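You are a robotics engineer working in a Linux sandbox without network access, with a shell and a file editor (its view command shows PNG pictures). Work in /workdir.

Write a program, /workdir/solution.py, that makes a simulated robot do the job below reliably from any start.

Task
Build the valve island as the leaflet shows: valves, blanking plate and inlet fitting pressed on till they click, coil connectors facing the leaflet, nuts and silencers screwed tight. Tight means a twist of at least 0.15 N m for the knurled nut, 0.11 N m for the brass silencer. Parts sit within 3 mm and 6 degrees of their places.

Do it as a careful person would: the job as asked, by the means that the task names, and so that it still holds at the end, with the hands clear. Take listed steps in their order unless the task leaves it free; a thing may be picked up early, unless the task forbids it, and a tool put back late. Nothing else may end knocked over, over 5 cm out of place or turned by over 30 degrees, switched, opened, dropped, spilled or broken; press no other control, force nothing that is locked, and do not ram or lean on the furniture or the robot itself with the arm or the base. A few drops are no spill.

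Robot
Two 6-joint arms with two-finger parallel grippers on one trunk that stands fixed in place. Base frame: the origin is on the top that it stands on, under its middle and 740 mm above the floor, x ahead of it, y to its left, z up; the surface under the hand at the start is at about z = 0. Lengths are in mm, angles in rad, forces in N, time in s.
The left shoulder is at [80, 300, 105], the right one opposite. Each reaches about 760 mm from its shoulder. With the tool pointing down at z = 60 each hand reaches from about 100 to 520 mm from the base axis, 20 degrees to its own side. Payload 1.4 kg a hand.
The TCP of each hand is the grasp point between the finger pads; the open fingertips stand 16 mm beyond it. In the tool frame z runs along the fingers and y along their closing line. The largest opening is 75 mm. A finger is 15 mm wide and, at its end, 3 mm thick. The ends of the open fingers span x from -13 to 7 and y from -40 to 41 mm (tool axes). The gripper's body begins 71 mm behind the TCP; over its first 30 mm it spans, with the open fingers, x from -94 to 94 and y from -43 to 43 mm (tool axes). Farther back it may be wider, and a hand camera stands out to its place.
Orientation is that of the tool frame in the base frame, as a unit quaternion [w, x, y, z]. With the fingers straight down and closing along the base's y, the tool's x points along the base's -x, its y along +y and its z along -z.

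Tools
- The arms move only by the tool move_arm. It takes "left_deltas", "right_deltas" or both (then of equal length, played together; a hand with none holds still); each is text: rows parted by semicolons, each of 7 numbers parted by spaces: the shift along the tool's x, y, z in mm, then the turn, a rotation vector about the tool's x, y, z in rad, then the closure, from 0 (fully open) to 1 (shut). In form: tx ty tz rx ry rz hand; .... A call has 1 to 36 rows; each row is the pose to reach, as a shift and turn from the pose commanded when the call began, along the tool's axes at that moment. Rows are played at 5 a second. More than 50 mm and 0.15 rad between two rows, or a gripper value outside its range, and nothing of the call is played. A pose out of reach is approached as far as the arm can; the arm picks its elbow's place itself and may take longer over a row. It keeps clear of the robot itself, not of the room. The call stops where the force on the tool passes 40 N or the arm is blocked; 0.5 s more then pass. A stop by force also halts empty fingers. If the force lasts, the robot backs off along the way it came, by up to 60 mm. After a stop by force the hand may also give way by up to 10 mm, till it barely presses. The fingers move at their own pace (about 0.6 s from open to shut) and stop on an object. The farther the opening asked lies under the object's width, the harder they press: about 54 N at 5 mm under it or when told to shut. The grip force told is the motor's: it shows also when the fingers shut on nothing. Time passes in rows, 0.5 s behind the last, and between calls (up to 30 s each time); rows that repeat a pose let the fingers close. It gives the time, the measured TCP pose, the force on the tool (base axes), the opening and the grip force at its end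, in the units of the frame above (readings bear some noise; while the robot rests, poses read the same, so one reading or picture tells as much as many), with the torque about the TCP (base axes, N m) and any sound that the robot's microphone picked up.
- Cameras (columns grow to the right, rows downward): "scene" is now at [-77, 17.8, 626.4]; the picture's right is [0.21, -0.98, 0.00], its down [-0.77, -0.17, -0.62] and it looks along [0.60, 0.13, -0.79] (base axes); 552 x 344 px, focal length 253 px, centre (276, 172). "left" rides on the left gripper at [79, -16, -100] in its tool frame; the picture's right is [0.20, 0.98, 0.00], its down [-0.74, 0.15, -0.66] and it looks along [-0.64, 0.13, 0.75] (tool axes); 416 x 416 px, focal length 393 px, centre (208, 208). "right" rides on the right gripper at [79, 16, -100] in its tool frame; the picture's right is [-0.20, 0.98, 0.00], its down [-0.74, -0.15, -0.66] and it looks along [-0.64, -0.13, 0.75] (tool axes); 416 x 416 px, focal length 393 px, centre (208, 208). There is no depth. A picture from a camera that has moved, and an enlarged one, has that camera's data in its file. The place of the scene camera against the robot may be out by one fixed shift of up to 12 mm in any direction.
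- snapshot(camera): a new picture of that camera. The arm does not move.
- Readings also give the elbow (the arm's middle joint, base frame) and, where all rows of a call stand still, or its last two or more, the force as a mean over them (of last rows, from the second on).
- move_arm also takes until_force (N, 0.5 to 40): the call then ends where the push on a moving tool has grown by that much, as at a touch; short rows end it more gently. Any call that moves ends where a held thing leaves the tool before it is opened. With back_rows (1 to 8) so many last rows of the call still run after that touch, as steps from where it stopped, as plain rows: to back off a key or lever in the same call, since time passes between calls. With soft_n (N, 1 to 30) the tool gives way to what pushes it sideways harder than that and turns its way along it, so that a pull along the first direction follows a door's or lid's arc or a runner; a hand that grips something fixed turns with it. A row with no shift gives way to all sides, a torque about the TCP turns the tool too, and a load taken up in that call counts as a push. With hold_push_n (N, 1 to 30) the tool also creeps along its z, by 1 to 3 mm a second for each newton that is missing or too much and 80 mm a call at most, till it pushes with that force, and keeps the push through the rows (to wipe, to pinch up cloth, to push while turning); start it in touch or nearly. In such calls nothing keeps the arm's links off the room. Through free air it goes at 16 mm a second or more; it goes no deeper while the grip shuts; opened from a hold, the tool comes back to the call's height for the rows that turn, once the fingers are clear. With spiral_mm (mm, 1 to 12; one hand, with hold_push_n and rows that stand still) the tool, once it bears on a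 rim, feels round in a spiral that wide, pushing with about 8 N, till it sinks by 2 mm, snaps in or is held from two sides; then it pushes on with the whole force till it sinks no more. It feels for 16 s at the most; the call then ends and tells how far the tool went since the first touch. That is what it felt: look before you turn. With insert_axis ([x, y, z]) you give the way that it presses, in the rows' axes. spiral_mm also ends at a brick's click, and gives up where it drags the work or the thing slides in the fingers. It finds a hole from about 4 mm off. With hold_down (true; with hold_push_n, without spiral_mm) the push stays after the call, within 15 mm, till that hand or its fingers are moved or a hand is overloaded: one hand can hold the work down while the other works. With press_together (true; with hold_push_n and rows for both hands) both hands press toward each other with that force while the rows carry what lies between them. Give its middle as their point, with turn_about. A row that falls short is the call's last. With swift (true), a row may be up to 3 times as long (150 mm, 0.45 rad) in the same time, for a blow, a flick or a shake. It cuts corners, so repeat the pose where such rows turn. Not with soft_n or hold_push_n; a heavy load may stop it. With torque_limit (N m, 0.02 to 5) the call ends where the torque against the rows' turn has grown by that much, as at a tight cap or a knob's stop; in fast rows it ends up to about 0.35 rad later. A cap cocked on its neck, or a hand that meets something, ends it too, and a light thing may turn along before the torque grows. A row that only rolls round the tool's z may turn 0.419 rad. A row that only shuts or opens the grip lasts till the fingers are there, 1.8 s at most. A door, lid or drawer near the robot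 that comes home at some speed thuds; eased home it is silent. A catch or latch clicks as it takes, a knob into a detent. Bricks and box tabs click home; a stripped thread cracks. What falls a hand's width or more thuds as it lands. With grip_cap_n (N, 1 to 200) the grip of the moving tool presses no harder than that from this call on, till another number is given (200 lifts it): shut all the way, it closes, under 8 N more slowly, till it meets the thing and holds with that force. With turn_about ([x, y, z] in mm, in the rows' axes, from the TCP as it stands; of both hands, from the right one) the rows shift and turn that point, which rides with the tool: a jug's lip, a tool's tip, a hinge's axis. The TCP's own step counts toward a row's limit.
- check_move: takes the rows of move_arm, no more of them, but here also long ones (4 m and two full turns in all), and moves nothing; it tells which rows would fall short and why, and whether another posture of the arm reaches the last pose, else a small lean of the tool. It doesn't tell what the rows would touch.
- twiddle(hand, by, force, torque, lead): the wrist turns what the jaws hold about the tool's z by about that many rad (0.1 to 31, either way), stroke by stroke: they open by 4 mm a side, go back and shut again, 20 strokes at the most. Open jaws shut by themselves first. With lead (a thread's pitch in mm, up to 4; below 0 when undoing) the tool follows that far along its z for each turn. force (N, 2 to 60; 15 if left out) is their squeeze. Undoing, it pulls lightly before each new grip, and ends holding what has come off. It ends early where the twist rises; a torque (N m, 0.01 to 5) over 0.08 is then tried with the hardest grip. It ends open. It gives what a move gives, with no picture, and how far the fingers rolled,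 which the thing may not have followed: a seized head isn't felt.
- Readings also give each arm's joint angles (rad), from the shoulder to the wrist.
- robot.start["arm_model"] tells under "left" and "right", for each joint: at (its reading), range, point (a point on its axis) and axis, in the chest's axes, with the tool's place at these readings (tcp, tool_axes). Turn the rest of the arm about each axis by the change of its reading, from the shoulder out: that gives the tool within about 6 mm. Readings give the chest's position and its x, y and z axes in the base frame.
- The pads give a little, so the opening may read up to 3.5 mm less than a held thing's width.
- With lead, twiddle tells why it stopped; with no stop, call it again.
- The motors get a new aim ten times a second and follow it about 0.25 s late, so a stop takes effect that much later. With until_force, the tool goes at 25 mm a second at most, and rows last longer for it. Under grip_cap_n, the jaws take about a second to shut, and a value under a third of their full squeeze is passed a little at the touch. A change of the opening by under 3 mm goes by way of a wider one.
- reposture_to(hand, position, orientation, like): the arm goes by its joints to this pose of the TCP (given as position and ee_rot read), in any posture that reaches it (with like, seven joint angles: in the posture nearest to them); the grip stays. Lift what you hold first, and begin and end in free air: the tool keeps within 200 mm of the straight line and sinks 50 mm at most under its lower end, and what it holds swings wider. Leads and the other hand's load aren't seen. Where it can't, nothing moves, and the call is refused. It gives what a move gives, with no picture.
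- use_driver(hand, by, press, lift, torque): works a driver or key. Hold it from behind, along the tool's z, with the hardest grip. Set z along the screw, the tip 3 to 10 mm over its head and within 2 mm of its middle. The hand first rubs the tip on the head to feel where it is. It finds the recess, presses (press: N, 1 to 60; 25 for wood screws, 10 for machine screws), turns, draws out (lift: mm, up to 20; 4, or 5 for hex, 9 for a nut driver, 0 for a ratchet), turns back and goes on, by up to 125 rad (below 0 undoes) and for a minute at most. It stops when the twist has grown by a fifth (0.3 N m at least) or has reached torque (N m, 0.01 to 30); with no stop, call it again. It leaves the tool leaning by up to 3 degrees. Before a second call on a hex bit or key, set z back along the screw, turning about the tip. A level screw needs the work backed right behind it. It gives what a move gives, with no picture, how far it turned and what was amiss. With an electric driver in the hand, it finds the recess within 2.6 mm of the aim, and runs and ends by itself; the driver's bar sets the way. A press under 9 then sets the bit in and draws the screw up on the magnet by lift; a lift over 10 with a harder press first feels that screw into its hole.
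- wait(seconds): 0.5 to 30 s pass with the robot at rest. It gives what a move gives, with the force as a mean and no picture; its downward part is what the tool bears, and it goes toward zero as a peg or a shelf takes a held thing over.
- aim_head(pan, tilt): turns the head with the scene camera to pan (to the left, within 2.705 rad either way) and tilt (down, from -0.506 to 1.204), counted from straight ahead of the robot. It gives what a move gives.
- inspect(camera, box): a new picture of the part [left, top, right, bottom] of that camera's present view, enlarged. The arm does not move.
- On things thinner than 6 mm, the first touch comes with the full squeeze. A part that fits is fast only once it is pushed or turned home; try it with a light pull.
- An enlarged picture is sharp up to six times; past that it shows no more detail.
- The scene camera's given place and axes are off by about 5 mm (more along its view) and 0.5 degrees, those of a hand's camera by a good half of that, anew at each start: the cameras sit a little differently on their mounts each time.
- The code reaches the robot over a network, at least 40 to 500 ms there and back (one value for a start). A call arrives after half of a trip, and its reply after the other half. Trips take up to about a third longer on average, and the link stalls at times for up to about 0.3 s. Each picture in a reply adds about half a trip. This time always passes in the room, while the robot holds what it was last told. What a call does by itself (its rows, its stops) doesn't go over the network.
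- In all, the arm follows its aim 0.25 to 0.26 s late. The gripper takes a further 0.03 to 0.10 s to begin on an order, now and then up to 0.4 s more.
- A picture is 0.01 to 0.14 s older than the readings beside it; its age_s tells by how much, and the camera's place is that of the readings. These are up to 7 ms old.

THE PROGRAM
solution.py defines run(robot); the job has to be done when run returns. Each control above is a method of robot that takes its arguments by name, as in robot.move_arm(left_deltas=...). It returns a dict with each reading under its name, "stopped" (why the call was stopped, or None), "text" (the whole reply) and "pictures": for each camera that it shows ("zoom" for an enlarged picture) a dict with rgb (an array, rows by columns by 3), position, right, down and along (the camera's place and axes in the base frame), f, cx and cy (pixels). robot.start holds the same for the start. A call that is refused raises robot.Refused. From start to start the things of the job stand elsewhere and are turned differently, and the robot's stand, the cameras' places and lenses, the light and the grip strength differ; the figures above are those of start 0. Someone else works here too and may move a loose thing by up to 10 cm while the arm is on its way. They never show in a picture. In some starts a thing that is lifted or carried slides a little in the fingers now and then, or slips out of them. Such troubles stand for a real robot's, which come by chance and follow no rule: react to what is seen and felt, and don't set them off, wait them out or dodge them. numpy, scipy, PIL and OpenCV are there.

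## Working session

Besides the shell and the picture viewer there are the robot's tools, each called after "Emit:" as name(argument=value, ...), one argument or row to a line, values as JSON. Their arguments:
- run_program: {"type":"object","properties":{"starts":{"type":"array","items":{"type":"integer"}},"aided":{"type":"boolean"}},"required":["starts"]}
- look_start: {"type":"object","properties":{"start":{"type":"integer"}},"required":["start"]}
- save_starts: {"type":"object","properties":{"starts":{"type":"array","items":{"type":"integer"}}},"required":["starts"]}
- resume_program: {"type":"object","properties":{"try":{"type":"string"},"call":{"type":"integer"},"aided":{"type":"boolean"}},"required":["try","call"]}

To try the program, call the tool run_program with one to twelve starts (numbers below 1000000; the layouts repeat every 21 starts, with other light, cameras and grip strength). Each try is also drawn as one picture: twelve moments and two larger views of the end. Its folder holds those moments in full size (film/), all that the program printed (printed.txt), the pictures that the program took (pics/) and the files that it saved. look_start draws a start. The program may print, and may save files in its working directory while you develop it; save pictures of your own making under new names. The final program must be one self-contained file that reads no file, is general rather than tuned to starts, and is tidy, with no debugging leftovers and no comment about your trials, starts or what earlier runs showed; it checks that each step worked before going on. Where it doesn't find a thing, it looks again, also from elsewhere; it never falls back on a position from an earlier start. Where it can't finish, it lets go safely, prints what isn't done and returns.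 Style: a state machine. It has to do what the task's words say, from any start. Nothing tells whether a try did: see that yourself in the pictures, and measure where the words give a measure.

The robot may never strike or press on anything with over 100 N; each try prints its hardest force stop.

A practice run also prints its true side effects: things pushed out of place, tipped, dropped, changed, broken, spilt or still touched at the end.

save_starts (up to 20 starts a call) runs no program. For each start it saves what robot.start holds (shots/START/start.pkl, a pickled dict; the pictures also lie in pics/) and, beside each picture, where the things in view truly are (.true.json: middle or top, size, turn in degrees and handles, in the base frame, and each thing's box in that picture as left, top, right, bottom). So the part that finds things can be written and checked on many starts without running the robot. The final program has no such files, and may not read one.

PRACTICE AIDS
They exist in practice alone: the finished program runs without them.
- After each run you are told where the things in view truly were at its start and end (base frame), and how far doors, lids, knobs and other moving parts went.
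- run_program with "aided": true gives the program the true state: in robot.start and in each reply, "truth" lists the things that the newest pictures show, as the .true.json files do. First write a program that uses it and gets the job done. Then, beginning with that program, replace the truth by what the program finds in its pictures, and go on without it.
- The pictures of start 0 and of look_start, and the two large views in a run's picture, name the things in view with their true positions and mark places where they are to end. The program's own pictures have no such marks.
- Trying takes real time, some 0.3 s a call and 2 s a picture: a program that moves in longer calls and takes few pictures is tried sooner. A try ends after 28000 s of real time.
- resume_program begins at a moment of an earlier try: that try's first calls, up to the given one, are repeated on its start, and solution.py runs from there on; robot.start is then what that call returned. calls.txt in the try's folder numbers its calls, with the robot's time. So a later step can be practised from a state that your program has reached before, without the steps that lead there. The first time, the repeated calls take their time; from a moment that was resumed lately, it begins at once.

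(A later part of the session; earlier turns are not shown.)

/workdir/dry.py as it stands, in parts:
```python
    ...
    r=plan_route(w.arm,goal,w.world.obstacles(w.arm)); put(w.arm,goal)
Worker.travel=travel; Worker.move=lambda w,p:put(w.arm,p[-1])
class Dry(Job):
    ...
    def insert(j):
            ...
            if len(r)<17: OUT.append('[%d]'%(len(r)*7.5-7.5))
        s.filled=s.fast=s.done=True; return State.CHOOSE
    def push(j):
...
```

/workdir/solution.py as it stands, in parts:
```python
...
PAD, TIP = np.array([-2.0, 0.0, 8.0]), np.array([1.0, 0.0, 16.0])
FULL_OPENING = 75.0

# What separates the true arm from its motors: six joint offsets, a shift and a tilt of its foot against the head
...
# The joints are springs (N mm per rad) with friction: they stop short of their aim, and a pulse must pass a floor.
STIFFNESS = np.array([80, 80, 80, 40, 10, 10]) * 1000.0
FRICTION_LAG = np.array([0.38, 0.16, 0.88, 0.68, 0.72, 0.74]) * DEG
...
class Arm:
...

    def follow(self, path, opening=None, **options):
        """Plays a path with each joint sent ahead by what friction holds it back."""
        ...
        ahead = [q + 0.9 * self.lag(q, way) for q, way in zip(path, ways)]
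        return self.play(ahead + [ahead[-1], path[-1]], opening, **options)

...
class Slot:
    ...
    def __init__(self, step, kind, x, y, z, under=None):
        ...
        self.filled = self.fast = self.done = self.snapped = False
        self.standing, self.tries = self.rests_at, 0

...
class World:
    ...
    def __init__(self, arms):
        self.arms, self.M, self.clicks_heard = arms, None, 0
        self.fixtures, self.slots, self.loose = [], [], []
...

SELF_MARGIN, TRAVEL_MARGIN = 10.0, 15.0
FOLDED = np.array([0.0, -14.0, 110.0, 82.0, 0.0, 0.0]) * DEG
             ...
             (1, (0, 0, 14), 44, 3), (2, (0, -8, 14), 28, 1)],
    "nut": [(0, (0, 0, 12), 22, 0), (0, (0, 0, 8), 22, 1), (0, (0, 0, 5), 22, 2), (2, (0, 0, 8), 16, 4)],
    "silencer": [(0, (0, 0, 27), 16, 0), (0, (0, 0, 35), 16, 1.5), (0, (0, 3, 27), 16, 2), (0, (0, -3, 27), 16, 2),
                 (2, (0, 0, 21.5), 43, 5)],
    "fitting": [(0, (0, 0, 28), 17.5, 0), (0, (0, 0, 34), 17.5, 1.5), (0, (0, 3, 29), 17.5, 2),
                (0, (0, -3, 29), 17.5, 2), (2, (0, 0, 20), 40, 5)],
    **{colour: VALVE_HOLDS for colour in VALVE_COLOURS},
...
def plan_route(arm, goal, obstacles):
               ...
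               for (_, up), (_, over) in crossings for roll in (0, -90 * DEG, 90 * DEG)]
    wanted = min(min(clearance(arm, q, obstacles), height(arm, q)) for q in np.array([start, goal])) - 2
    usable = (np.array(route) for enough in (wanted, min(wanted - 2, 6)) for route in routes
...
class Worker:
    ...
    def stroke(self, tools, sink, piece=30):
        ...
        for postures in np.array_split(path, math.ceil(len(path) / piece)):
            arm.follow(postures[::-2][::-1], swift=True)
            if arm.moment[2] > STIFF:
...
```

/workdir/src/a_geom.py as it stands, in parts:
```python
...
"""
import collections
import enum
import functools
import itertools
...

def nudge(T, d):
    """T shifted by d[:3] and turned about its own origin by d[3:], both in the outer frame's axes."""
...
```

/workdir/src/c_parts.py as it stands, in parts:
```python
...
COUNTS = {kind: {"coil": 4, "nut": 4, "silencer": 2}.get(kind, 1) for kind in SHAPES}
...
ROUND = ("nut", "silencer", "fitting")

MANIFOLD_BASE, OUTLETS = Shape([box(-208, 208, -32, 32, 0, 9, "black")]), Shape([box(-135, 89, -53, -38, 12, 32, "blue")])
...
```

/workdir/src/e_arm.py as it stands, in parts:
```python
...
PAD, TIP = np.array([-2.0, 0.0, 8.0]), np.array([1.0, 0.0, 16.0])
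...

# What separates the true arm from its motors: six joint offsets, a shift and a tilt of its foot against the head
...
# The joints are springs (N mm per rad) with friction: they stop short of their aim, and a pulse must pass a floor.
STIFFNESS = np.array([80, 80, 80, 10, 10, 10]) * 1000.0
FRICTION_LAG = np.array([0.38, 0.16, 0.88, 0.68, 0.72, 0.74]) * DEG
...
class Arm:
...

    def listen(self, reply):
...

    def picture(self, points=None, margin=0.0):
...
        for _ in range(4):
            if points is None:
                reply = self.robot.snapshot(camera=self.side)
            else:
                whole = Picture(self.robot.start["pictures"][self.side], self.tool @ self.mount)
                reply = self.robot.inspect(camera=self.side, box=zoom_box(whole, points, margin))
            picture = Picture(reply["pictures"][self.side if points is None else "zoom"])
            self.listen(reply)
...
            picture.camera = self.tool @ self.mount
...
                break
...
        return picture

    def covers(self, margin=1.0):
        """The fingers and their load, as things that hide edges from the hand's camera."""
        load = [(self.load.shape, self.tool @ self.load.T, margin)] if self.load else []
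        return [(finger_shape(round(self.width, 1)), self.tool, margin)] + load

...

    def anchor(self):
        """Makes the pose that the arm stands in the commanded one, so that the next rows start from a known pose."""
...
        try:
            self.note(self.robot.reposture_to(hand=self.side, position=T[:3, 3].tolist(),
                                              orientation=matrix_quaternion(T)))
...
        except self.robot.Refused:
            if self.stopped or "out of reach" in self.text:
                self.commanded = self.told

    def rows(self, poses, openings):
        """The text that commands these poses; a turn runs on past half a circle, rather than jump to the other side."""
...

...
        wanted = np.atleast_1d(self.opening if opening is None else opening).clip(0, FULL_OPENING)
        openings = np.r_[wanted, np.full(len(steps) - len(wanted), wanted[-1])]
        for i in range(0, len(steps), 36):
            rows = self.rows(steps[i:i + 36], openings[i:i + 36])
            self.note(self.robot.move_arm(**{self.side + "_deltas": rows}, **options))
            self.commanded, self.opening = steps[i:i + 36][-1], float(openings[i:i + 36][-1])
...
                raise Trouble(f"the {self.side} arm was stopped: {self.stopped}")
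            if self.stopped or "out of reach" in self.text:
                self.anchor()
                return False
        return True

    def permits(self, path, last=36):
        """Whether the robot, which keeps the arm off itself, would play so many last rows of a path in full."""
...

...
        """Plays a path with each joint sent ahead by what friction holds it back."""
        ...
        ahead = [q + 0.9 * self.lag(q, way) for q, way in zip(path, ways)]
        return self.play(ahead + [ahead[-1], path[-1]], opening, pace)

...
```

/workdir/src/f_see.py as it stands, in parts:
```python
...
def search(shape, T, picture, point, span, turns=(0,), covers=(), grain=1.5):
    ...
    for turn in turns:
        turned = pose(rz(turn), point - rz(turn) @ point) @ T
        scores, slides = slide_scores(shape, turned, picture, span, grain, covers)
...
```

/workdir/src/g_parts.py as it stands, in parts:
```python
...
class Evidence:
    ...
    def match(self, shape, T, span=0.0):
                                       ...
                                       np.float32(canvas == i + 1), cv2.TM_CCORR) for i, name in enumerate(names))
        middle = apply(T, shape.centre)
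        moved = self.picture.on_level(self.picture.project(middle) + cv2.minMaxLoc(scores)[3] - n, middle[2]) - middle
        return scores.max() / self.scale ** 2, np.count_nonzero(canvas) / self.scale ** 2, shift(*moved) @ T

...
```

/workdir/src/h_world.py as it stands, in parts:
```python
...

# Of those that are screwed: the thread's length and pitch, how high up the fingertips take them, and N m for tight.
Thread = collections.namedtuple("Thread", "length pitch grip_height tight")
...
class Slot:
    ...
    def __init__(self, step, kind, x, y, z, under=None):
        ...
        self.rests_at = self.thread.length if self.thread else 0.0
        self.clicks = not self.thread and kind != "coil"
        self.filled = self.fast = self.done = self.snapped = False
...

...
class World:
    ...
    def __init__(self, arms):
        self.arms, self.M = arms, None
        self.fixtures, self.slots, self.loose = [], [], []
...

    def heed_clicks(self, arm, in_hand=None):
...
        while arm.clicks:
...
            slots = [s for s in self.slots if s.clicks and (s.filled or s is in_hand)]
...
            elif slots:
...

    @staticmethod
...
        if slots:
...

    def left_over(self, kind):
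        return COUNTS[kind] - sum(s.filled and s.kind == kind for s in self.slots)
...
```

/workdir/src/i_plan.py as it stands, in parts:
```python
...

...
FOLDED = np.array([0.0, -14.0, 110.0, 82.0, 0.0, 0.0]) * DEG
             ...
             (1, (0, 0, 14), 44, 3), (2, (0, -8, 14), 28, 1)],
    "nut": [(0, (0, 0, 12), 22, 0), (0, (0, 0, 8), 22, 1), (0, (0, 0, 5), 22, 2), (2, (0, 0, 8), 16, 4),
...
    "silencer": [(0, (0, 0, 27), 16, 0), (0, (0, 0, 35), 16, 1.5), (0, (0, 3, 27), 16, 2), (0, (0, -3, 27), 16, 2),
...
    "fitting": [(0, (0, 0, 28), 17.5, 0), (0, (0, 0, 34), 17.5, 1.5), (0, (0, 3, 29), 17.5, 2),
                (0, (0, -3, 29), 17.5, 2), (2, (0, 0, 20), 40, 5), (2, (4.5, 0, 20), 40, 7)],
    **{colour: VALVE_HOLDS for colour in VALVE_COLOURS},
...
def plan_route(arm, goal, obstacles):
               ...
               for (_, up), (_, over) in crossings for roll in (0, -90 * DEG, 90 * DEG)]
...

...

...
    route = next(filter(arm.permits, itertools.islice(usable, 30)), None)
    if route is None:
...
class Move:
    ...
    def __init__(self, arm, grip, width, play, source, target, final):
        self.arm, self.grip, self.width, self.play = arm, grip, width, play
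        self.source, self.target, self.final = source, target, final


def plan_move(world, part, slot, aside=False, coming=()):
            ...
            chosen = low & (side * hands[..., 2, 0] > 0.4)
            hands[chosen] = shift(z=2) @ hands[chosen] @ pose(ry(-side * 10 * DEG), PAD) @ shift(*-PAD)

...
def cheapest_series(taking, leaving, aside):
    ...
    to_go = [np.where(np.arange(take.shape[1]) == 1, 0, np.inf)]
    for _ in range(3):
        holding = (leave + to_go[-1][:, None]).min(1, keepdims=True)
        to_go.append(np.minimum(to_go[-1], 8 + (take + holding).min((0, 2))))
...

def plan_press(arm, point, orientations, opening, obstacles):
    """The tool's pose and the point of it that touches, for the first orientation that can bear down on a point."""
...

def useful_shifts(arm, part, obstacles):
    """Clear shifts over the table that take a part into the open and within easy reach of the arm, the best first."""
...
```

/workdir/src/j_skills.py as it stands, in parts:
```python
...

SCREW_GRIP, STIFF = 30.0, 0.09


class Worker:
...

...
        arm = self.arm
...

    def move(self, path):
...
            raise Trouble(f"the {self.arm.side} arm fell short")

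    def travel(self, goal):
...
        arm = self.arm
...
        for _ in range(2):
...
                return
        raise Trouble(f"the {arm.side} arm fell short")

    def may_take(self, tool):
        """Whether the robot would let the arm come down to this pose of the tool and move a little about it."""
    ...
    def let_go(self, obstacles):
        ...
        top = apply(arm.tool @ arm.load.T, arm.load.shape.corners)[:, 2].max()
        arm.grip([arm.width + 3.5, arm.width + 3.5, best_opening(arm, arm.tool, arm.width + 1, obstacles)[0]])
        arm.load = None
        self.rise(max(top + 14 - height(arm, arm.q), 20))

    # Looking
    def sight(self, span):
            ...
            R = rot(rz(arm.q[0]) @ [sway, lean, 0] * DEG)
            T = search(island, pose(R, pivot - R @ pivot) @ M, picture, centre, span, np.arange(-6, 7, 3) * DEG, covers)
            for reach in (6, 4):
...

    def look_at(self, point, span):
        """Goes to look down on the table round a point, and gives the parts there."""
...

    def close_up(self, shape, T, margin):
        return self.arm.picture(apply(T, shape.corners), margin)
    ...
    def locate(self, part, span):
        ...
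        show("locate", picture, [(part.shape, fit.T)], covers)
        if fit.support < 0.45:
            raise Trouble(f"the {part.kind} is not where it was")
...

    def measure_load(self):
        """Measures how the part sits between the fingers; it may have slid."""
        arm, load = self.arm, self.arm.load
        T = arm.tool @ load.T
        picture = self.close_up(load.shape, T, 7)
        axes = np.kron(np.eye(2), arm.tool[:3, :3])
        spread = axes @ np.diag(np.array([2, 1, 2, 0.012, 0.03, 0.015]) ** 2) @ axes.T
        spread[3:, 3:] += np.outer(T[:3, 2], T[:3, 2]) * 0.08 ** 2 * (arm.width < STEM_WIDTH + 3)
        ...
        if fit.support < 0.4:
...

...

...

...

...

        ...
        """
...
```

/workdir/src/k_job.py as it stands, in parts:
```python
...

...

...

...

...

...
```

```bash
cd /workdir
cat > tmp/e.py <<'E'
from ed import *
# ---- arm
sub('c','''ROUND = ("nut", "silencer", "fitting")
''','''WEIGHTS = {"plate": 0.7, "coil": 0.7, "silencer": 0.4, "fitting": 0.2, "nut": 0.2, **dict.fromkeys(VALVE_COLOURS, 1.3)}
ROUND = ("nut", "silencer", "fitting")
''')
sub('e','[80, 80, 80, 40, 10, 10]','[80, 80, 80, 10, 10, 10]')
between('e','    def listen(','    def covers(','''    def listen(self, reply):
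        """Notes where the hand was when a catch was heard to take hold (snap) or to let go (pop)."""
        sounds = re.findall(r"snap|pop", " ".join(re.findall(r"heard:.*", reply["text"])))
        self.clicks += [(apply(self.tool, PAD), sound) for sound in sorted(sounds, reverse=True)]

    def picture(self, points=None, margin=0.0):
        """A picture of the hand's camera once it has stopped swaying, enlarged round these points if any are given."""
        for _ in range(4):
            if points is None:
                reply = self.robot.snapshot(camera=self.side)
            else:
                whole = Picture(self.robot.start["pictures"][self.side], self.tool @ self.mount)
                reply = self.robot.inspect(camera=self.side, box=zoom_box(whole, points, margin))
            picture = Picture(reply["pictures"][self.side if points is None else "zoom"])
            self.listen(reply)
            before, self.told = self.told, picture.camera @ inv(self.told_mount)
            picture.camera = self.tool @ self.mount
            if apart(before, self.told, 200) < 3:
                break
            trace("swaying", apart(before, self.told, 200))
            self.note(self.robot.wait(seconds=0.5))
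        return picture

''')
between('e','    def play(','    def permits(','''    def play(self, path, opening=None, pace=1.0, **options):
        """Commands a row of joint postures, with what it takes to bear the load. False if the arm fell short."""
        if self.load:
            path = [self.pushing(q, -WEIGHTS[self.load.kind], self.load.middle) for q in path]
        if pace > 1:
            options["swift"] = True
        steps = self.in_steps(path, pace)
        wanted = np.atleast_1d(self.opening if opening is None else opening).clip(0, FULL_OPENING)
        openings = np.r_[wanted, np.full(len(steps) - len(wanted), wanted[-1])]
        for i in range(0, len(steps), 36):
            rows = self.rows(steps[i:i + 36], openings[i:i + 36])
            self.note(self.robot.move_arm(**{self.side + "_deltas": rows}, **options))
            self.commanded, self.opening = steps[i:i + 36][-1], float(openings[i:i + 36][-1])
            if self.load and self.width < EMPTY:
                raise Trouble(f"the {self.load.kind} has slipped out")
            if self.stopped and "blocked" not in self.stopped:
                raise Trouble(f"the {self.side} arm was stopped: {self.stopped}")
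            if self.stopped or "out of reach" in self.text:
                self.anchor()
                return False
        return True

''')
sub('e','FULL_OPENING = 75.0\n','FULL_OPENING, EMPTY = 75.0, 4.0\n')
between('e','    def anchor(','    def rows(','''    def anchor(self):
        """Makes the pose that the arm stands in the commanded one, so that the next rows start from a known pose."""
        T = self.tool_pose(np.clip(self.joints_for(self.told), self.low + DEG, self.high - DEG))
        try:
            self.note(self.robot.reposture_to(hand=self.side, position=T[:3, 3].tolist(),
                                              orientation=matrix_quaternion(T)))
            self.commanded = T
        except self.robot.Refused:
            if self.stopped or "out of reach" in self.text:
                self.commanded = self.told

''')
sub('e','''    def follow(self, path, opening=None, **options):''','''    def follow(self, path, opening=None, pace=1.0):''')
sub('e','''path[-1]], opening, **options)''','''path[-1]], opening, pace)''')
sub('j','swift=True','pace=3')
# ---- routes
sub('i','SELF_MARGIN, TRAVEL_MARGIN = 10.0, 15.0','SELF_MARGIN, TRAVEL_MARGIN = 10.0, 22.0')
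between('i','    wanted = min(min(clearance','    route = next(','''    leaving, arriving = (min(clearance(arm, q, obstacles), height(arm, q)) for q in np.array([start, goal]))

    def passable(route, slack):
        needs = [TRAVEL_MARGIN - 4 * slack] * len(route)
        needs[0] = min(needs[0], leaving - 2 - slack)
        needs[-1] = min(needs[-1], arriving - 2 - slack)
        return all(map(clear, [start] + route, route, needs))

    usable = (np.array(route) for slack in (0, 2, 4) for route in routes if passable(route, slack))
''')
sub('i','''                 (2, (0, 0, 21.5), 43, 5)],''','''                 (2, (0, 0, 21.5), 43, 5), (2, (4.5, 0, 21.5), 43, 7)],''')
sub('i','''(2, (0, 0, 20), 40, 5)],''','''(2, (0, 0, 20), 40, 5), (2, (4.5, 0, 20), 40, 7)],''')
sub('i','''(2, (0, 0, 8), 16, 4)],''','''(2, (0, 0, 8), 16, 4),
            (2, (6, 0, 8), 16, 5)],''')
between('j','    def move(','    def may_take(','''    def arrives(self, path, pace=1.0):
        arm = self.arm
        return arm.follow(path, pace=pace) or apart(arm.tool, arm.true_pose(path[-1])) < 12

    def move(self, path):
        if not self.arrives(path):
            raise Trouble(f"the {self.arm.side} arm fell short")

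    def travel(self, goal):
        """Far out the arm sways, so it goes slowly there; and its friction may pass for a block, so it tries twice."""
        arm = self.arm
        reach = norm((arm.true_pose(np.array([arm.q, goal]))[:, :3, 3] - arm.foot)[:, :2]).max()
        for _ in range(2):
            route = plan_route(arm, goal, self.world.obstacles(arm))
            if self.arrives(np.repeat(route, 2, 0)[:-1], np.clip((780 - reach) / 300, 0.4, 1)):
                return
        raise Trouble(f"the {arm.side} arm fell short")

''')
# ---- clicks
between('h','    def heed_clicks(','    def left_over(','''    def heed_clicks(self, arm, in_hand=None):
        """Takes in which catches have taken hold or let go, going by where the hand was."""
        while arm.clicks:
            point, sound = arm.clicks.pop(0)
            slots = [s for s in self.slots if s.clicks and (s.filled or s is in_hand)]
            slots.sort(key=lambda s: abs(apply(inv(self.M @ s.seat), point)[0]))
            if sound == "pop":
                self.suspect(slots)
            elif slots:
                slots[0].fast, slots[0].snapped, slots[0].or_else = True, True, []

    @staticmethod
    def suspect(slots):
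        """One of these has let go. The first is pressed anew, and only if that stays silent the next."""
        slots = [s for s in slots if s.fast]
        if slots:
            slots[0].fast, slots[0].done, slots[0].or_else = False, False, slots[1:]

''')
sub('h','self.arms, self.M, self.clicks_heard = arms, None, 0','self.arms, self.M = arms, None')
sub('h','self.standing, self.tries = self.rests_at, 0','self.standing, self.or_else = self.rests_at, []')
E
./py tmp/e.py; sed -n '/^def slide_scores/,$p' src/d_fit.py; sed -n '/^def edge_points/,/^def edge_normals/p' src/d_fit.py
```

```text
def slide_scores(shape, T, picture, span, grain, covers=()):
    """How well the shape's edges meet the picture's when slid by up to span mm, in steps of about grain mm.

    Gives the scores and, for each, the slide in pixels.
    """
    points, ways = edge_points(shape, T, picture, covers, spacing=7.0)
    if len(points) < 10:
        return np.zeros((1, 1)), np.zeros((1, 1, 2))
    world = apply(T, points)
    pixels, normals = edge_normals(picture, world, ways @ T[:3, :3].T)
    scale = picture.scale(world.mean(0))
    k = max(1, int(round(grain * scale)))
    n = int(span * scale / k) + 1
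    tones = picture.tones[:picture.size[1] // k * k, :picture.size[0] // k * k]
    small = cv2.resize(tones, tuple(picture.size // k), interpolation=cv2.INTER_AREA)
    gx, gy = (cv2.Sobel(small, cv2.CV_32F, *d, scale=0.25) for d in ((1, 0), (0, 1)))
    maps = []
    for a in np.arange(12) * math.pi / 12:
        across, along = norm(gx * math.cos(a) + gy * math.sin(a)), norm(gy * math.cos(a) - gx * math.sin(a))
        maps.append(np.pad(np.clip(across - 1.5 * along, 0, None) / (across + 0.15), n + 1))
    bins = np.round(np.arctan2(normals[:, 1], normals[:, 0]) * 12 / math.pi).astype(int) % 12
    scores = np.zeros((2 * n + 1, 2 * n + 1), np.float32)
    for (u, v), b in zip(((pixels + 0.5) // k).astype(int) + 1, bins):
        scores += maps[b][v:v + 2 * n + 1, u:u + 2 * n + 1]
    steps = np.arange(-n, n + 1) * k
    return scores / len(points), np.dstack(np.meshgrid(steps, steps))


def swing(T, picture, point, slide):
    """T turned about the camera, so that a point moves in the picture by slide."""
    R = align(unit(point - picture.eye), unit(picture.rays(picture.project(point) + slide)))
    return pose(R, picture.eye - R @ picture.eye) @ T


def zoom_box(whole, points, margin):
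    """The part of a camera's whole view that holds the points and a margin in mm, enlarged six times at most."""
    points = np.atleast_2d(points)
    pixels = whole.project(points)
    grow = margin * whole.scale(points.mean(0))
    low, high = (pixels.min(0) - grow).clip(0, whole.size), (pixels.max(0) + grow).clip(0, whole.size)
    half = whole.size / 2 * np.clip(((high - low) / whole.size).max(), 1 / 6, 1)
    centre = ((low + high) / 2).clip(half, whole.size - half)
    return [int(round(v)) for v in (*(centre - half), *(centre + half))]


def edge_points(shape, T, picture, covers=(), spacing=5.0):
    """Points on the edges that the picture should show, and the edges' directions, in the shape's frame.

    covers: (shape, pose, margin) of the things that may be in the way.
    """
    eye = apply(inv(T), picture.eye)
    edges = shape.seen_edges(eye)
    way = edges[:, 1] - edges[:, 0]
    nearest = np.clip(np.sum((eye - edges[:, 0]) * way, 1) / np.sum(way * way, 1), 0, 1)
    sight = edges[:, 0] + nearest[:, None] * way - eye
    share = norm(np.cross(way, unit(sight))) * picture.f / norm(sight) / spacing
    ends = np.cumsum(share)
    stops = np.arange(0.5, ends[-1])
    which = np.searchsorted(ends, stops)
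    points = edges[which, 1] - way[which] * ((ends[which] - stops) / share[which])[:, None]
    keep = picture.shows(picture.project(apply(T, points)), 3)
    points, which = points[keep], which[keep]
    keep = ~shape.hides(points, eye, -0.08)
    for other, place, margin in covers:
        keep &= ~other.hides(apply(inv(place) @ T, points), apply(inv(place), picture.eye), margin)
    return points[keep] + edges[which[keep], 2], unit(way[which[keep]])


def edge_normals(picture, points, ways):
```

```bash
cd /workdir; cat > tmp/e.py <<'E'
from ed import *
sub('a','''def nudge(T, d):''','''def about(R, point):
    """The rotation R about a point."""
    return pose(R, point - R @ point)


def nudge(T, d):''')
sub('f','pose(rz(turn), point - rz(turn) @ point) @ T','about(rz(turn), point) @ T')
sub('g','''                middle = apply(T, shape.centre)
                turned = [pose(rz(a * DEG), middle - rz(a * DEG) @ middle) @ T for a in {-step, 0, step}]
''','''                turned = [about(rz(a * DEG), apply(T, shape.centre)) @ T for a in {-step, 0, step}]
''')
sub('j','pose(R, pivot - R @ pivot) @ M','about(R, pivot) @ M')
sub('i','pose(ry(-side * 10 * DEG), PAD) @ shift(*-PAD)','about(ry(-side * 10 * DEG), PAD)')
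sub('k','[pose(rz(-a * DEG), centre) @ shift(*-centre) @ arm.tool for','[about(rz(-a * DEG), centre) @ arm.tool for')
sub('j','''        arm.grip([arm.width + 3.5, arm.width + 3.5, best_opening(arm, arm.tool, arm.width + 1, obstacles)[0]])
        arm.load = None
''','''        arm.load = None
        arm.grip([arm.width + 3.5, arm.width + 3.5, best_opening(arm, arm.tool, arm.width + 1, obstacles)[0]])
''')
between('j','    def look_at(','    def close_up(','''    def face(self, point, distance=220, part=None):
        """Goes to where the camera looks down on a point from between the fingers."""
        self.travel(plan_view(self.world, self.arm, point, distance, part=part))
        if self.arm.width < 25:
            self.set_opening(40)

''')
between('j','    def measure_load(','    def measure_island(','''    def measure_load(self):
        """Measures how the part sits between the fingers; it may have slid, or turned about the pads or its stem."""
        arm, load, by_stem = self.arm, self.arm.load, self.arm.width < STEM_WIDTH + 3

        def fit_near(held, span):
            T, axes = arm.tool @ held, np.kron(np.eye(2), arm.tool[:3, :3])
            spread = axes @ np.diag(np.array([2, 1, 2, 0.012, 0.03, 0.015]) ** 2) @ axes.T
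            spread[3:, 3:] += np.outer(T[:3, 2], T[:3, 2]) * 0.08 ** 2 * by_stem
            return self.fit_part(load.kind, T, picture, span, np.linalg.inv(spread), arm.covers()[:1])

        picture = self.close_up(load.shape, arm.tool @ load.T, 7)
        fit = fit_near(load.T, 7)
        if fit.support < 0.6:
            trace("load astray", fit.support)
            picture = self.close_up(load.shape, arm.tool @ load.T, 20)
            turns = itertools.product(range(-30, 31, 10), (0, -20, 20) if by_stem else (0,))
            fits = [fit_near(about(ry(a * DEG), PAD) @ load.T @ about(rz(b * DEG), [0, STEM_Y, 0]), 14) for a, b in turns]
            fit = fit_near(inv(arm.tool) @ max(fits, key=lambda f: f.support).T, 5)
        trace("load", fit.support, d6(offset(inv(arm.tool) @ fit.T, load.T)), arm.width)
        show("load", picture, [(load.shape, fit.T)], arm.covers()[:1])
        if fit.support < SEEN:
            raise Trouble(f"the {load.kind} is not held as it should be")
        load.T = inv(arm.tool) @ fit.T

''')
sub('j','fit.support < 0.45:','fit.support < SEEN:')
sub('j','fit.support < 0.5:','fit.support < SEEN:')
sub('j','SCREW_GRIP, STIFF = 30.0, 0.09\n','''# A thing counts as seen where this share of its edges is found.
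SEEN = 0.5

# The grip for screwing, in N, lets the pads slip before a thread can strip; from this twist on, in N m, it is stiff.
SCREW_GRIP, STIFF = 30.0, 0.1
''')
between('j','        arm.dip(self.height_over(slot) - slot.meets_at + 7, foot)','    def stroke(','''        deep = max(slot.meets_at - 3.5, slot.rests_at + 1.5)
        arm.dip(self.height_over(slot) - deep + 3.5, foot)
        trace("dipped", slot.meets_at - self.height_over(slot), d6(offset(arm.tool, self.hand_for(self.local @ slot.seat))))
        if self.height_over(slot) > deep:
            arm.dip(4, foot)
            trace("dipped", slot.meets_at - self.height_over(slot))
        if slot.kind in VALVE_COLOURS and deep < self.height_over(slot) < slot.meets_at:
            self.bear_down(slot, foot)
            trace("forced", slot.meets_at - self.height_over(slot), slot.fast)
        return slot.fast or self.height_over(slot) < deep

    def bear_down(self, slot, point):
        """Pushes harder and harder till the slot's part clicks, and eases off."""
        for force in slot.pushes:
            self.world.heed_clicks(self.arm, slot)
            if not slot.fast:
                self.arm.push(force, point)
        self.arm.push(0, point)
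        self.world.heed_clicks(self.arm, slot)

''')
sub('h','''        self.clicks = not self.thread and kind != "coil"
''','''        self.clicks, self.pushes = not self.thread and kind != "coil", PUSHES.get(kind, ())
''')
sub('h','''# Of those that are screwed''','''# The forces, in N, with which a part is pushed home, one after the other; a valve may be a tight fit.
PUSHES = {"coil": (3,), "fitting": (3, 5, 7, 10, 14), "plate": (4, 7, 10, 15, 20),
          **dict.fromkeys(VALVE_COLOURS, (5, 9, 14, 19, 24, 29))}

# Of those that are screwed''')
between('i','def plan_press(','def useful_shifts(','''def plan_press(world, arm, slot, seat):
    """How to bear down on a part at its seat: the tool's pose, the point of it that touches, and the opening.

    The fingers keep off a valve's override button: they straddle it, or touch in front of it.
    """
    all_round = range(0, 360, 30)
    touches = [(slot.shape.high * UP, 8, all_round)]
    if slot.kind in VALVE_COLOURS:
        touches = [((0, -4, 34), 14, (90, -90)), ((0, -21, 34), 0, all_round)]
    obstacles, options = world.obstacles(arm, slot) + [(slot.shape, shift(z=-9) @ seat)], []
    for rank, (point, opening, yaws) in enumerate(touches):
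        for tilt, yaw in itertools.product(range(-20, 41, 10), yaws):
            R = pointing_down(yaw_of(seat) + yaw * DEG, tilt * DEG)
            contact = lowest_point([(finger_shape(opening), pose())], R)
            tool = pose(R, apply(seat, point) - R @ contact)
            postures, room = arm.postures(np.array([shift(z=10) @ tool, tool]))
            if room.min() > 2.5 * DEG and (play := clearance(arm, postures[1], obstacles, opening, 7)) > 2:
                cost = 40 * rank + abs(tilt) / 2 - 3 * play - min(room.min() / DEG, 10) + abs(postures[1, 5])
                options.append((cost + 3 * max(25 - arm.self_gap(postures[1], world.arms), 0), tool, contact, opening))
    if not options:
        raise Trouble("no room to press")
    return min(options, key=lambda option: option[0])[1:]


''')
sub('i','''        self.source, self.target, self.final = source, target, final
''','''        self.source, self.target, self.final, self.troubles = source, target, final, 0
''')
sub('k','''                self.worker.look_at(point, 100)
''','''                self.worker.face(point)
                world.notice(main, main.picture(), point, 100)
''')
sub('k','''            self.worker.travel(plan_view(self.world, self.arm, part.middle, part=part))
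''','''            self.worker.face(part.middle, part=part)
''')
between('k','    def set_down(','        for _ in range(3):\n            before','''    def hand_at_target(self):
        """The tool's pose that brings the load, as it now sits in the fingers, to the move's target."""
        held = self.arm.load.T
        return self.move.target @ inv(spun_like(held, inv(self.move.grip)) if self.part.kind in ROUND else held)

    def set_down(self):
        """Puts the load on the table; if it has turned in the fingers, the hand makes up for that as far as it can."""
        world, worker, arm, part = self.world, self.worker, self.arm, self.part
        planned, level = self.move.target @ self.move.grip, lowest([(part.shape, self.move.target)])

        def hand():
            for share in (1, 0.6, 0.3, 0):
                tool = nudge(planned, share * offset(self.hand_at_target(), planned))
                tool = shift(z=level - lowest([(part.shape, tool @ arm.load.T)])) @ tool
                q, room = arm.postures(shift(z=3) @ tool)
                if room > DEG and off_the_table(tool) and clearance(arm, q, world.obstacles(arm), arm.width + 4, 1) > 0:
                    break
            return tool

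        worker.approach(hand(), 14)
        with contextlib.suppress(Trouble):
            worker.measure_load()
        worker.move(arm.line(arm.tool, shift(z=2) @ hand(), 4))
''')
sub('a','import collections\n','import collections\nimport contextlib\n')
between('k','    def insert(','    def seat(','''    def insert(self):
        """Carries the part over its place and gets it onto its pins or stem, or into its hole."""
        worker, arm, slot = self.worker, self.arm, self.slot
        if clearance(arm, arm.solve(self.hand_at_target()), self.world.obstacles(arm), arm.width + 3, 1) < 0:
            raise Trouble(f"the {slot} has turned in the fingers")
        worker.approach(self.hand_at_target(), slot.meets_at - slot.rests_at + 12)
        worker.sight(12)
        ahead = unit((arm.tool @ arm.mount)[:3, 2] * [1, 1, 0])
        for along, across in ((0, 0), (1.2, 0), (-1.2, 0), (0, 1.2), (0, -1.2)):
            if worker.enter(slot, along * ahead + across * np.cross(UP, ahead)):
                return State.SEAT
            arm.dip(worker.height_over(slot) - slot.meets_at - 5, arm.load.T[:3, 3])
        raise Trouble(f"the {slot} does not go in")

''')
sub('k','''        else:
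            worker.move(arm.line(arm.tool, worker.hand_for(''','''        elif not slot.fast and not slot.snapped:
            worker.move(arm.line(arm.tool, worker.hand_for(''')
sub('k','worker.bear_down(slot, foot, (3, 5, 7, 10) if slot.clicks else (3,))','worker.bear_down(slot, foot)')
sub('k','''            worker.travel(plan_view(world, arm, top, 170))
''','''            worker.face(top, 170)
''')
sub('k','''        if fit.support < 0.35:
            slot.filled = slot.fast = False
''','''        if fit.support < 0.45 and not any(s.under is slot and s.filled for s in world.slots):
            slot.filled = slot.fast = slot.snapped = False
''')
between('k','    def press(','    def screw(','''    def press(self):
        """Presses on top of a part that may not have clicked. One that sits in its place and stays silent is home."""
        world, worker, arm, slot = self.world, self.worker, self.arm, self.slot
        tool, contact, opening = plan_press(world, arm, slot, worker.local @ slot.seat)
        standing, had_snapped, slot.snapped = np.clip(slot.standing, 0, slot.meets_at), slot.snapped, False
        worker.set_opening(opening)
        worker.approach(tool, standing + 8)
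        arm.settle(shift(z=standing + 3) @ tool, contact, 0.8, 1.5, 1.5 * DEG)
        arm.dip(5, contact)
        worker.bear_down(slot, contact)
        trace("pressed", apply(arm.tool, contact) - apply(tool, contact), slot.fast)
        worker.rise(55 if slot.kind in VALVE_COLOURS else 20)
        world.heed_clicks(arm, slot)
        if not slot.snapped and standing < 2.5:
            world.suspect(slot.or_else)
            slot.fast, slot.snapped, slot.or_else = had_snapped, True, []
        return State.VERIFY

''')
sub('k','''            world.heed_clicks(arm)
            slot.fast = stiff and twist >= thread.tight
            if slot.fast or not stack[0].fast and stack[0].clicks:
                arm.grip([opening])
                worker.rise(32)
                return State.CHOOSE
''','''            slot.fast = stiff and twist >= thread.tight
            if slot.fast:
                arm.grip([opening])
                worker.rise(32)
                return State.VERIFY
''')
sub('k','''        if arm.load and arm.width > 5:
            worker.rise(20)
            return State.INSERT if self.move.final else State.SET_DOWN
''','''        if arm.load and arm.width > EMPTY:
            move.troubles += 1
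            if move.troubles == 2:
                world.failed_poses.append(move.target @ move.grip)
                move.target, move.final = move.source, False
            worker.rise(20)
            return State.INSERT if move.final else State.SET_DOWN
''')
sub('k','''        """Takes the hand up and away from whatever went wrong."""
        world, worker, arm = self.world, self.worker, self.arm
''','''        """Takes the hand up and away from whatever went wrong. A load gets one more try, and is then put back."""
        world, worker, arm, move = self.world, self.worker, self.arm, self.move
''')
E
./py tmp/e.py; python3 --version; J4=-6 TO=250 ./dall 0 3 4 12 13 5; cat > tmp/t2.py <<'E'
exec(open('dv.py').read())
fs=[]
for d in sorted(glob.glob('runs/036*')):
    L=[float(l.split()[1]) for l in open(d+'/log.txt') if l.startswith('island')]
    F=sorted(glob.glob(d+'/o*_island.jpg')); last=-99
    for s,f in zip(L,F):
        n=int(f[-15:-11])
        if s<0.8 and n>last+60: last=n; fs.append(f); print(f,s)
os.system('python3 mont.py tmp/m.png 5 0.75 '+' '.join(fs[:10]))
E
./py tmp/t2.py
```

```text
Python 3.13.15
              ^^^^^^^^^^^^^^^^^^^
              ^^^^^^^^^^^^^^^^^^^
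              ^^^^^^^^^^^^^^^^^^^
              ^^^^^^^^^^^^^^^^^^^
              ^^^^^^^^^^^^^^^^^^^
              ^^^^^^^^^^^^^^^^^^^
    self.note(self.robot.move_arm(**{self.side + "_deltas": rows}, **options))
    self.note(self.robot.move_arm(**{self.side + "_deltas": rows}, **options))
    self.note(self.robot.move_arm(**{self.side + "_deltas": rows}, **options))
    self.note(self.robot.move_arm(**{self.side + "_deltas": rows}, **options))
    self.note(self.robot.move_arm(**{self.side + "_deltas": rows}, **options))
    self.note(self.robot.move_arm(**{self.side + "_deltas": rows}, **options))
  File "/workdir/src/e_arm.py", line 296, in play
  File "/workdir/src/e_arm.py", line 296, in play
  File "/workdir/src/e_arm.py", line 296, in play
  File "/workdir/src/e_arm.py", line 296, in play
  File "/workdir/src/e_arm.py", line 296, in play
  File "/workdir/src/e_arm.py", line 296, in play
AttributeError: type object 'r' has no attribute 'move_arm'
AttributeError: type object 'r' has no attribute 'move_arm'
AttributeError: type object 'r' has no attribute 'move_arm'
AttributeError: type object 'r' has no attribute 'move_arm'
AttributeError: type object 'r' has no attribute 'move_arm'
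AttributeError: type object 'r' has no attribute 'move_arm'
runs/036_start0/o0337_island.jpg 0.77
runs/036_start13/o0096_island.jpg 0.78
runs/036_start13/o0166_island.jpg 0.73
runs/036_start3/o0203_island.jpg 0.76
runs/036_start3/o0581_island.jpg 0.76
runs/036_start3/o0645_island.jpg 0.7
runs/036_start3/o0707_island.jpg 0.76
runs/036_start3/o0772_island.jpg 0.73
runs/036_start3/o0840_island.jpg 0.71
runs/036_start3/o0917_island.jpg 0.79
runs/036_start3/o0992_island.jpg 0.73
runs/036_start4/o0762_island.jpg 0.78
runs/036_start4/o0867_island.jpg 0.78
runs/036_start4/o1206_island.jpg 0.78
runs/036_start5/o0191_island.jpg 0.69
runs/036_start5/o0259_island.jpg 0.62
```

View /workdir/tmp/m.png

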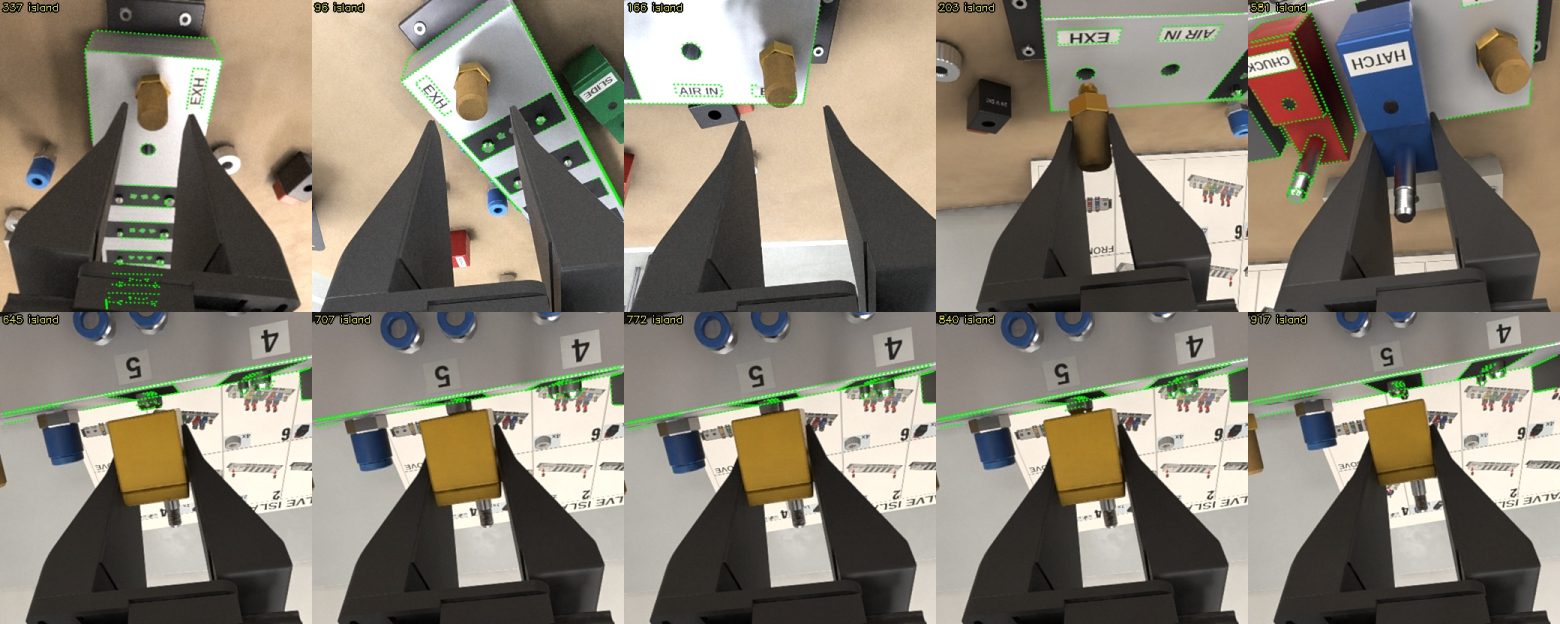

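```bash
cd /workdir; cat > tmp/e.py <<'E'
from ed import *
sub('e','''        """The fingers and their load, as things that hide edges from the hand's camera."""''','''        """The fingers, the gripper and the load, as things that hide edges from the hand's camera."""''')
sub('e','''self.tool, margin)] + load''','''self.tool, margin), (GRIPPER, self.tool, margin)] + load''')
sub('j','arm.covers()[:1]','arm.covers()[:2]')
sub('dry.py','Worker.travel=travel;','Worker.set_opening=lambda *a:None; Worker.travel=travel;')
sub('dry.py','''        s.filled=s.fast=s.done=True; return''','''        s.filled=True; v=s.under.under if s.kind=='nut' else s
        if v.clicks:
            t0=time.time(); T,c,o=plan_press(j.world,j.arm,v,j.world.M@v.seat); j.arm.width=o; j.worker.approach(T,9); j.worker.rise(55)
            if os.environ.get('P'): OUT.append('P%d/%d/%.0f/%.1fs'%(o,-math.asin(T[2,0])/DEG,clearance(j.arm,j.arm.postures(T)[0],j.world.obstacles(j.arm,v),o),time.time()-t0))
        s.filled=s.fast=s.done=True; return''')
E
./py tmp/e.py; P=1 J4=-6 TO=250 ./dall 0 3 4 12 13 5
```

```text
0 28s done 16 moves 31 PUSH:yel@706/t64/200r blu50s> PUSH:pla@729/t60/200r P8/0/21/0.2s pla20w(2) P8/0/11/0.2s P14/20/21/0.1s gre30s P14/9/22/0.2s P14/20/20/0.2s yel50s P14/0/20/0.4s CAL P0/20/10/0.3s P0/9/8/0.3s P0/0/11/0.4s P0/0/12/0.3s
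3 29s done 16 moves 33 blu50s> PUSH:nut@698/t48/160r P8/0/10/0.2s P8/20/19/0.1s P14/9/22/0.2s P14/0/22/0.2s blu15s P14/0/20/0.2s P14/9/20/0.2s coi20w> P0/0/12/0.3s P0/0/14/0.3s P0/0/12/0.2s P0/9/8/0.3s
4 27s done 16 moves 31 PUSH:coi@607/t36/72r P8/0/10/0.2s P8/9/22/0.2s P14/9/22/0.2s P14/0/22/0.2s P14/9/20/0.2s P14/0/20/0.2s P0/0/12/0.4s P0/0/14/0.4s P0/0/11/0.3s P0/0/12/0.4s
5 24s done 16 moves 36 coi0w> PUSH:coi@681/t60/136r red50s> PUSH:coi@733/t56/184r P8/20/19/0.1s P8/0/9/0.2s P14/9/22/0.1s P14/0/22/0.2s P14/0/20/0.2s CAL gre40s P14/9/20/0.2s P0/0/12/0.3s P0/0/14/0.3s P0/0/12/0.2s P0/9/8/0.3s
12 67s done 16 moves 33 blu50s> PUSH:yel@758/t76/192r sil50(3) P8/0/21/0.2s P8/0/11/0.2s P14/20/21/0.2s P14/20/20/0.1s P14/0/22/0.2s gre50s P14/9/20/0.2s coi0w> coi-10(1)> CAL P0/20/10/0.2s P0/9/8/0.2s P0/0/11/0.2s P0/0/11/0.3s
13 61s done 16 moves 32 PUSH:fit@227/t16/63r P8/0/22/0.2s P8/0/10/0.2s red0s P14/0/22/0.2s P14/0/22/0.2s CAL bluO30s P0/20/13/0.2s P14/0/20/0.2s coi-10w(3)> P0/0/12/0.4s P0/0/14/0.4s P0/0/12/0.3s P0/0/11/0.2s
```

```bash
cd /workdir; cat > x_few.py <<'E'
_all_slots=island_slots
def island_slots(order):
    c='yellow' if int(_S['robot'].start['left_position'][0]*10)%2 else 'green'
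    return [s for s in _all_slots(order) if c in str(s)]
E
sed -i 's/MAXREC=6/MAXREC=4/' x_stop.py; python3 build.py -x '_S["t"]>600' -f x_few.py x_stop.py
```

```text
(no output)
```

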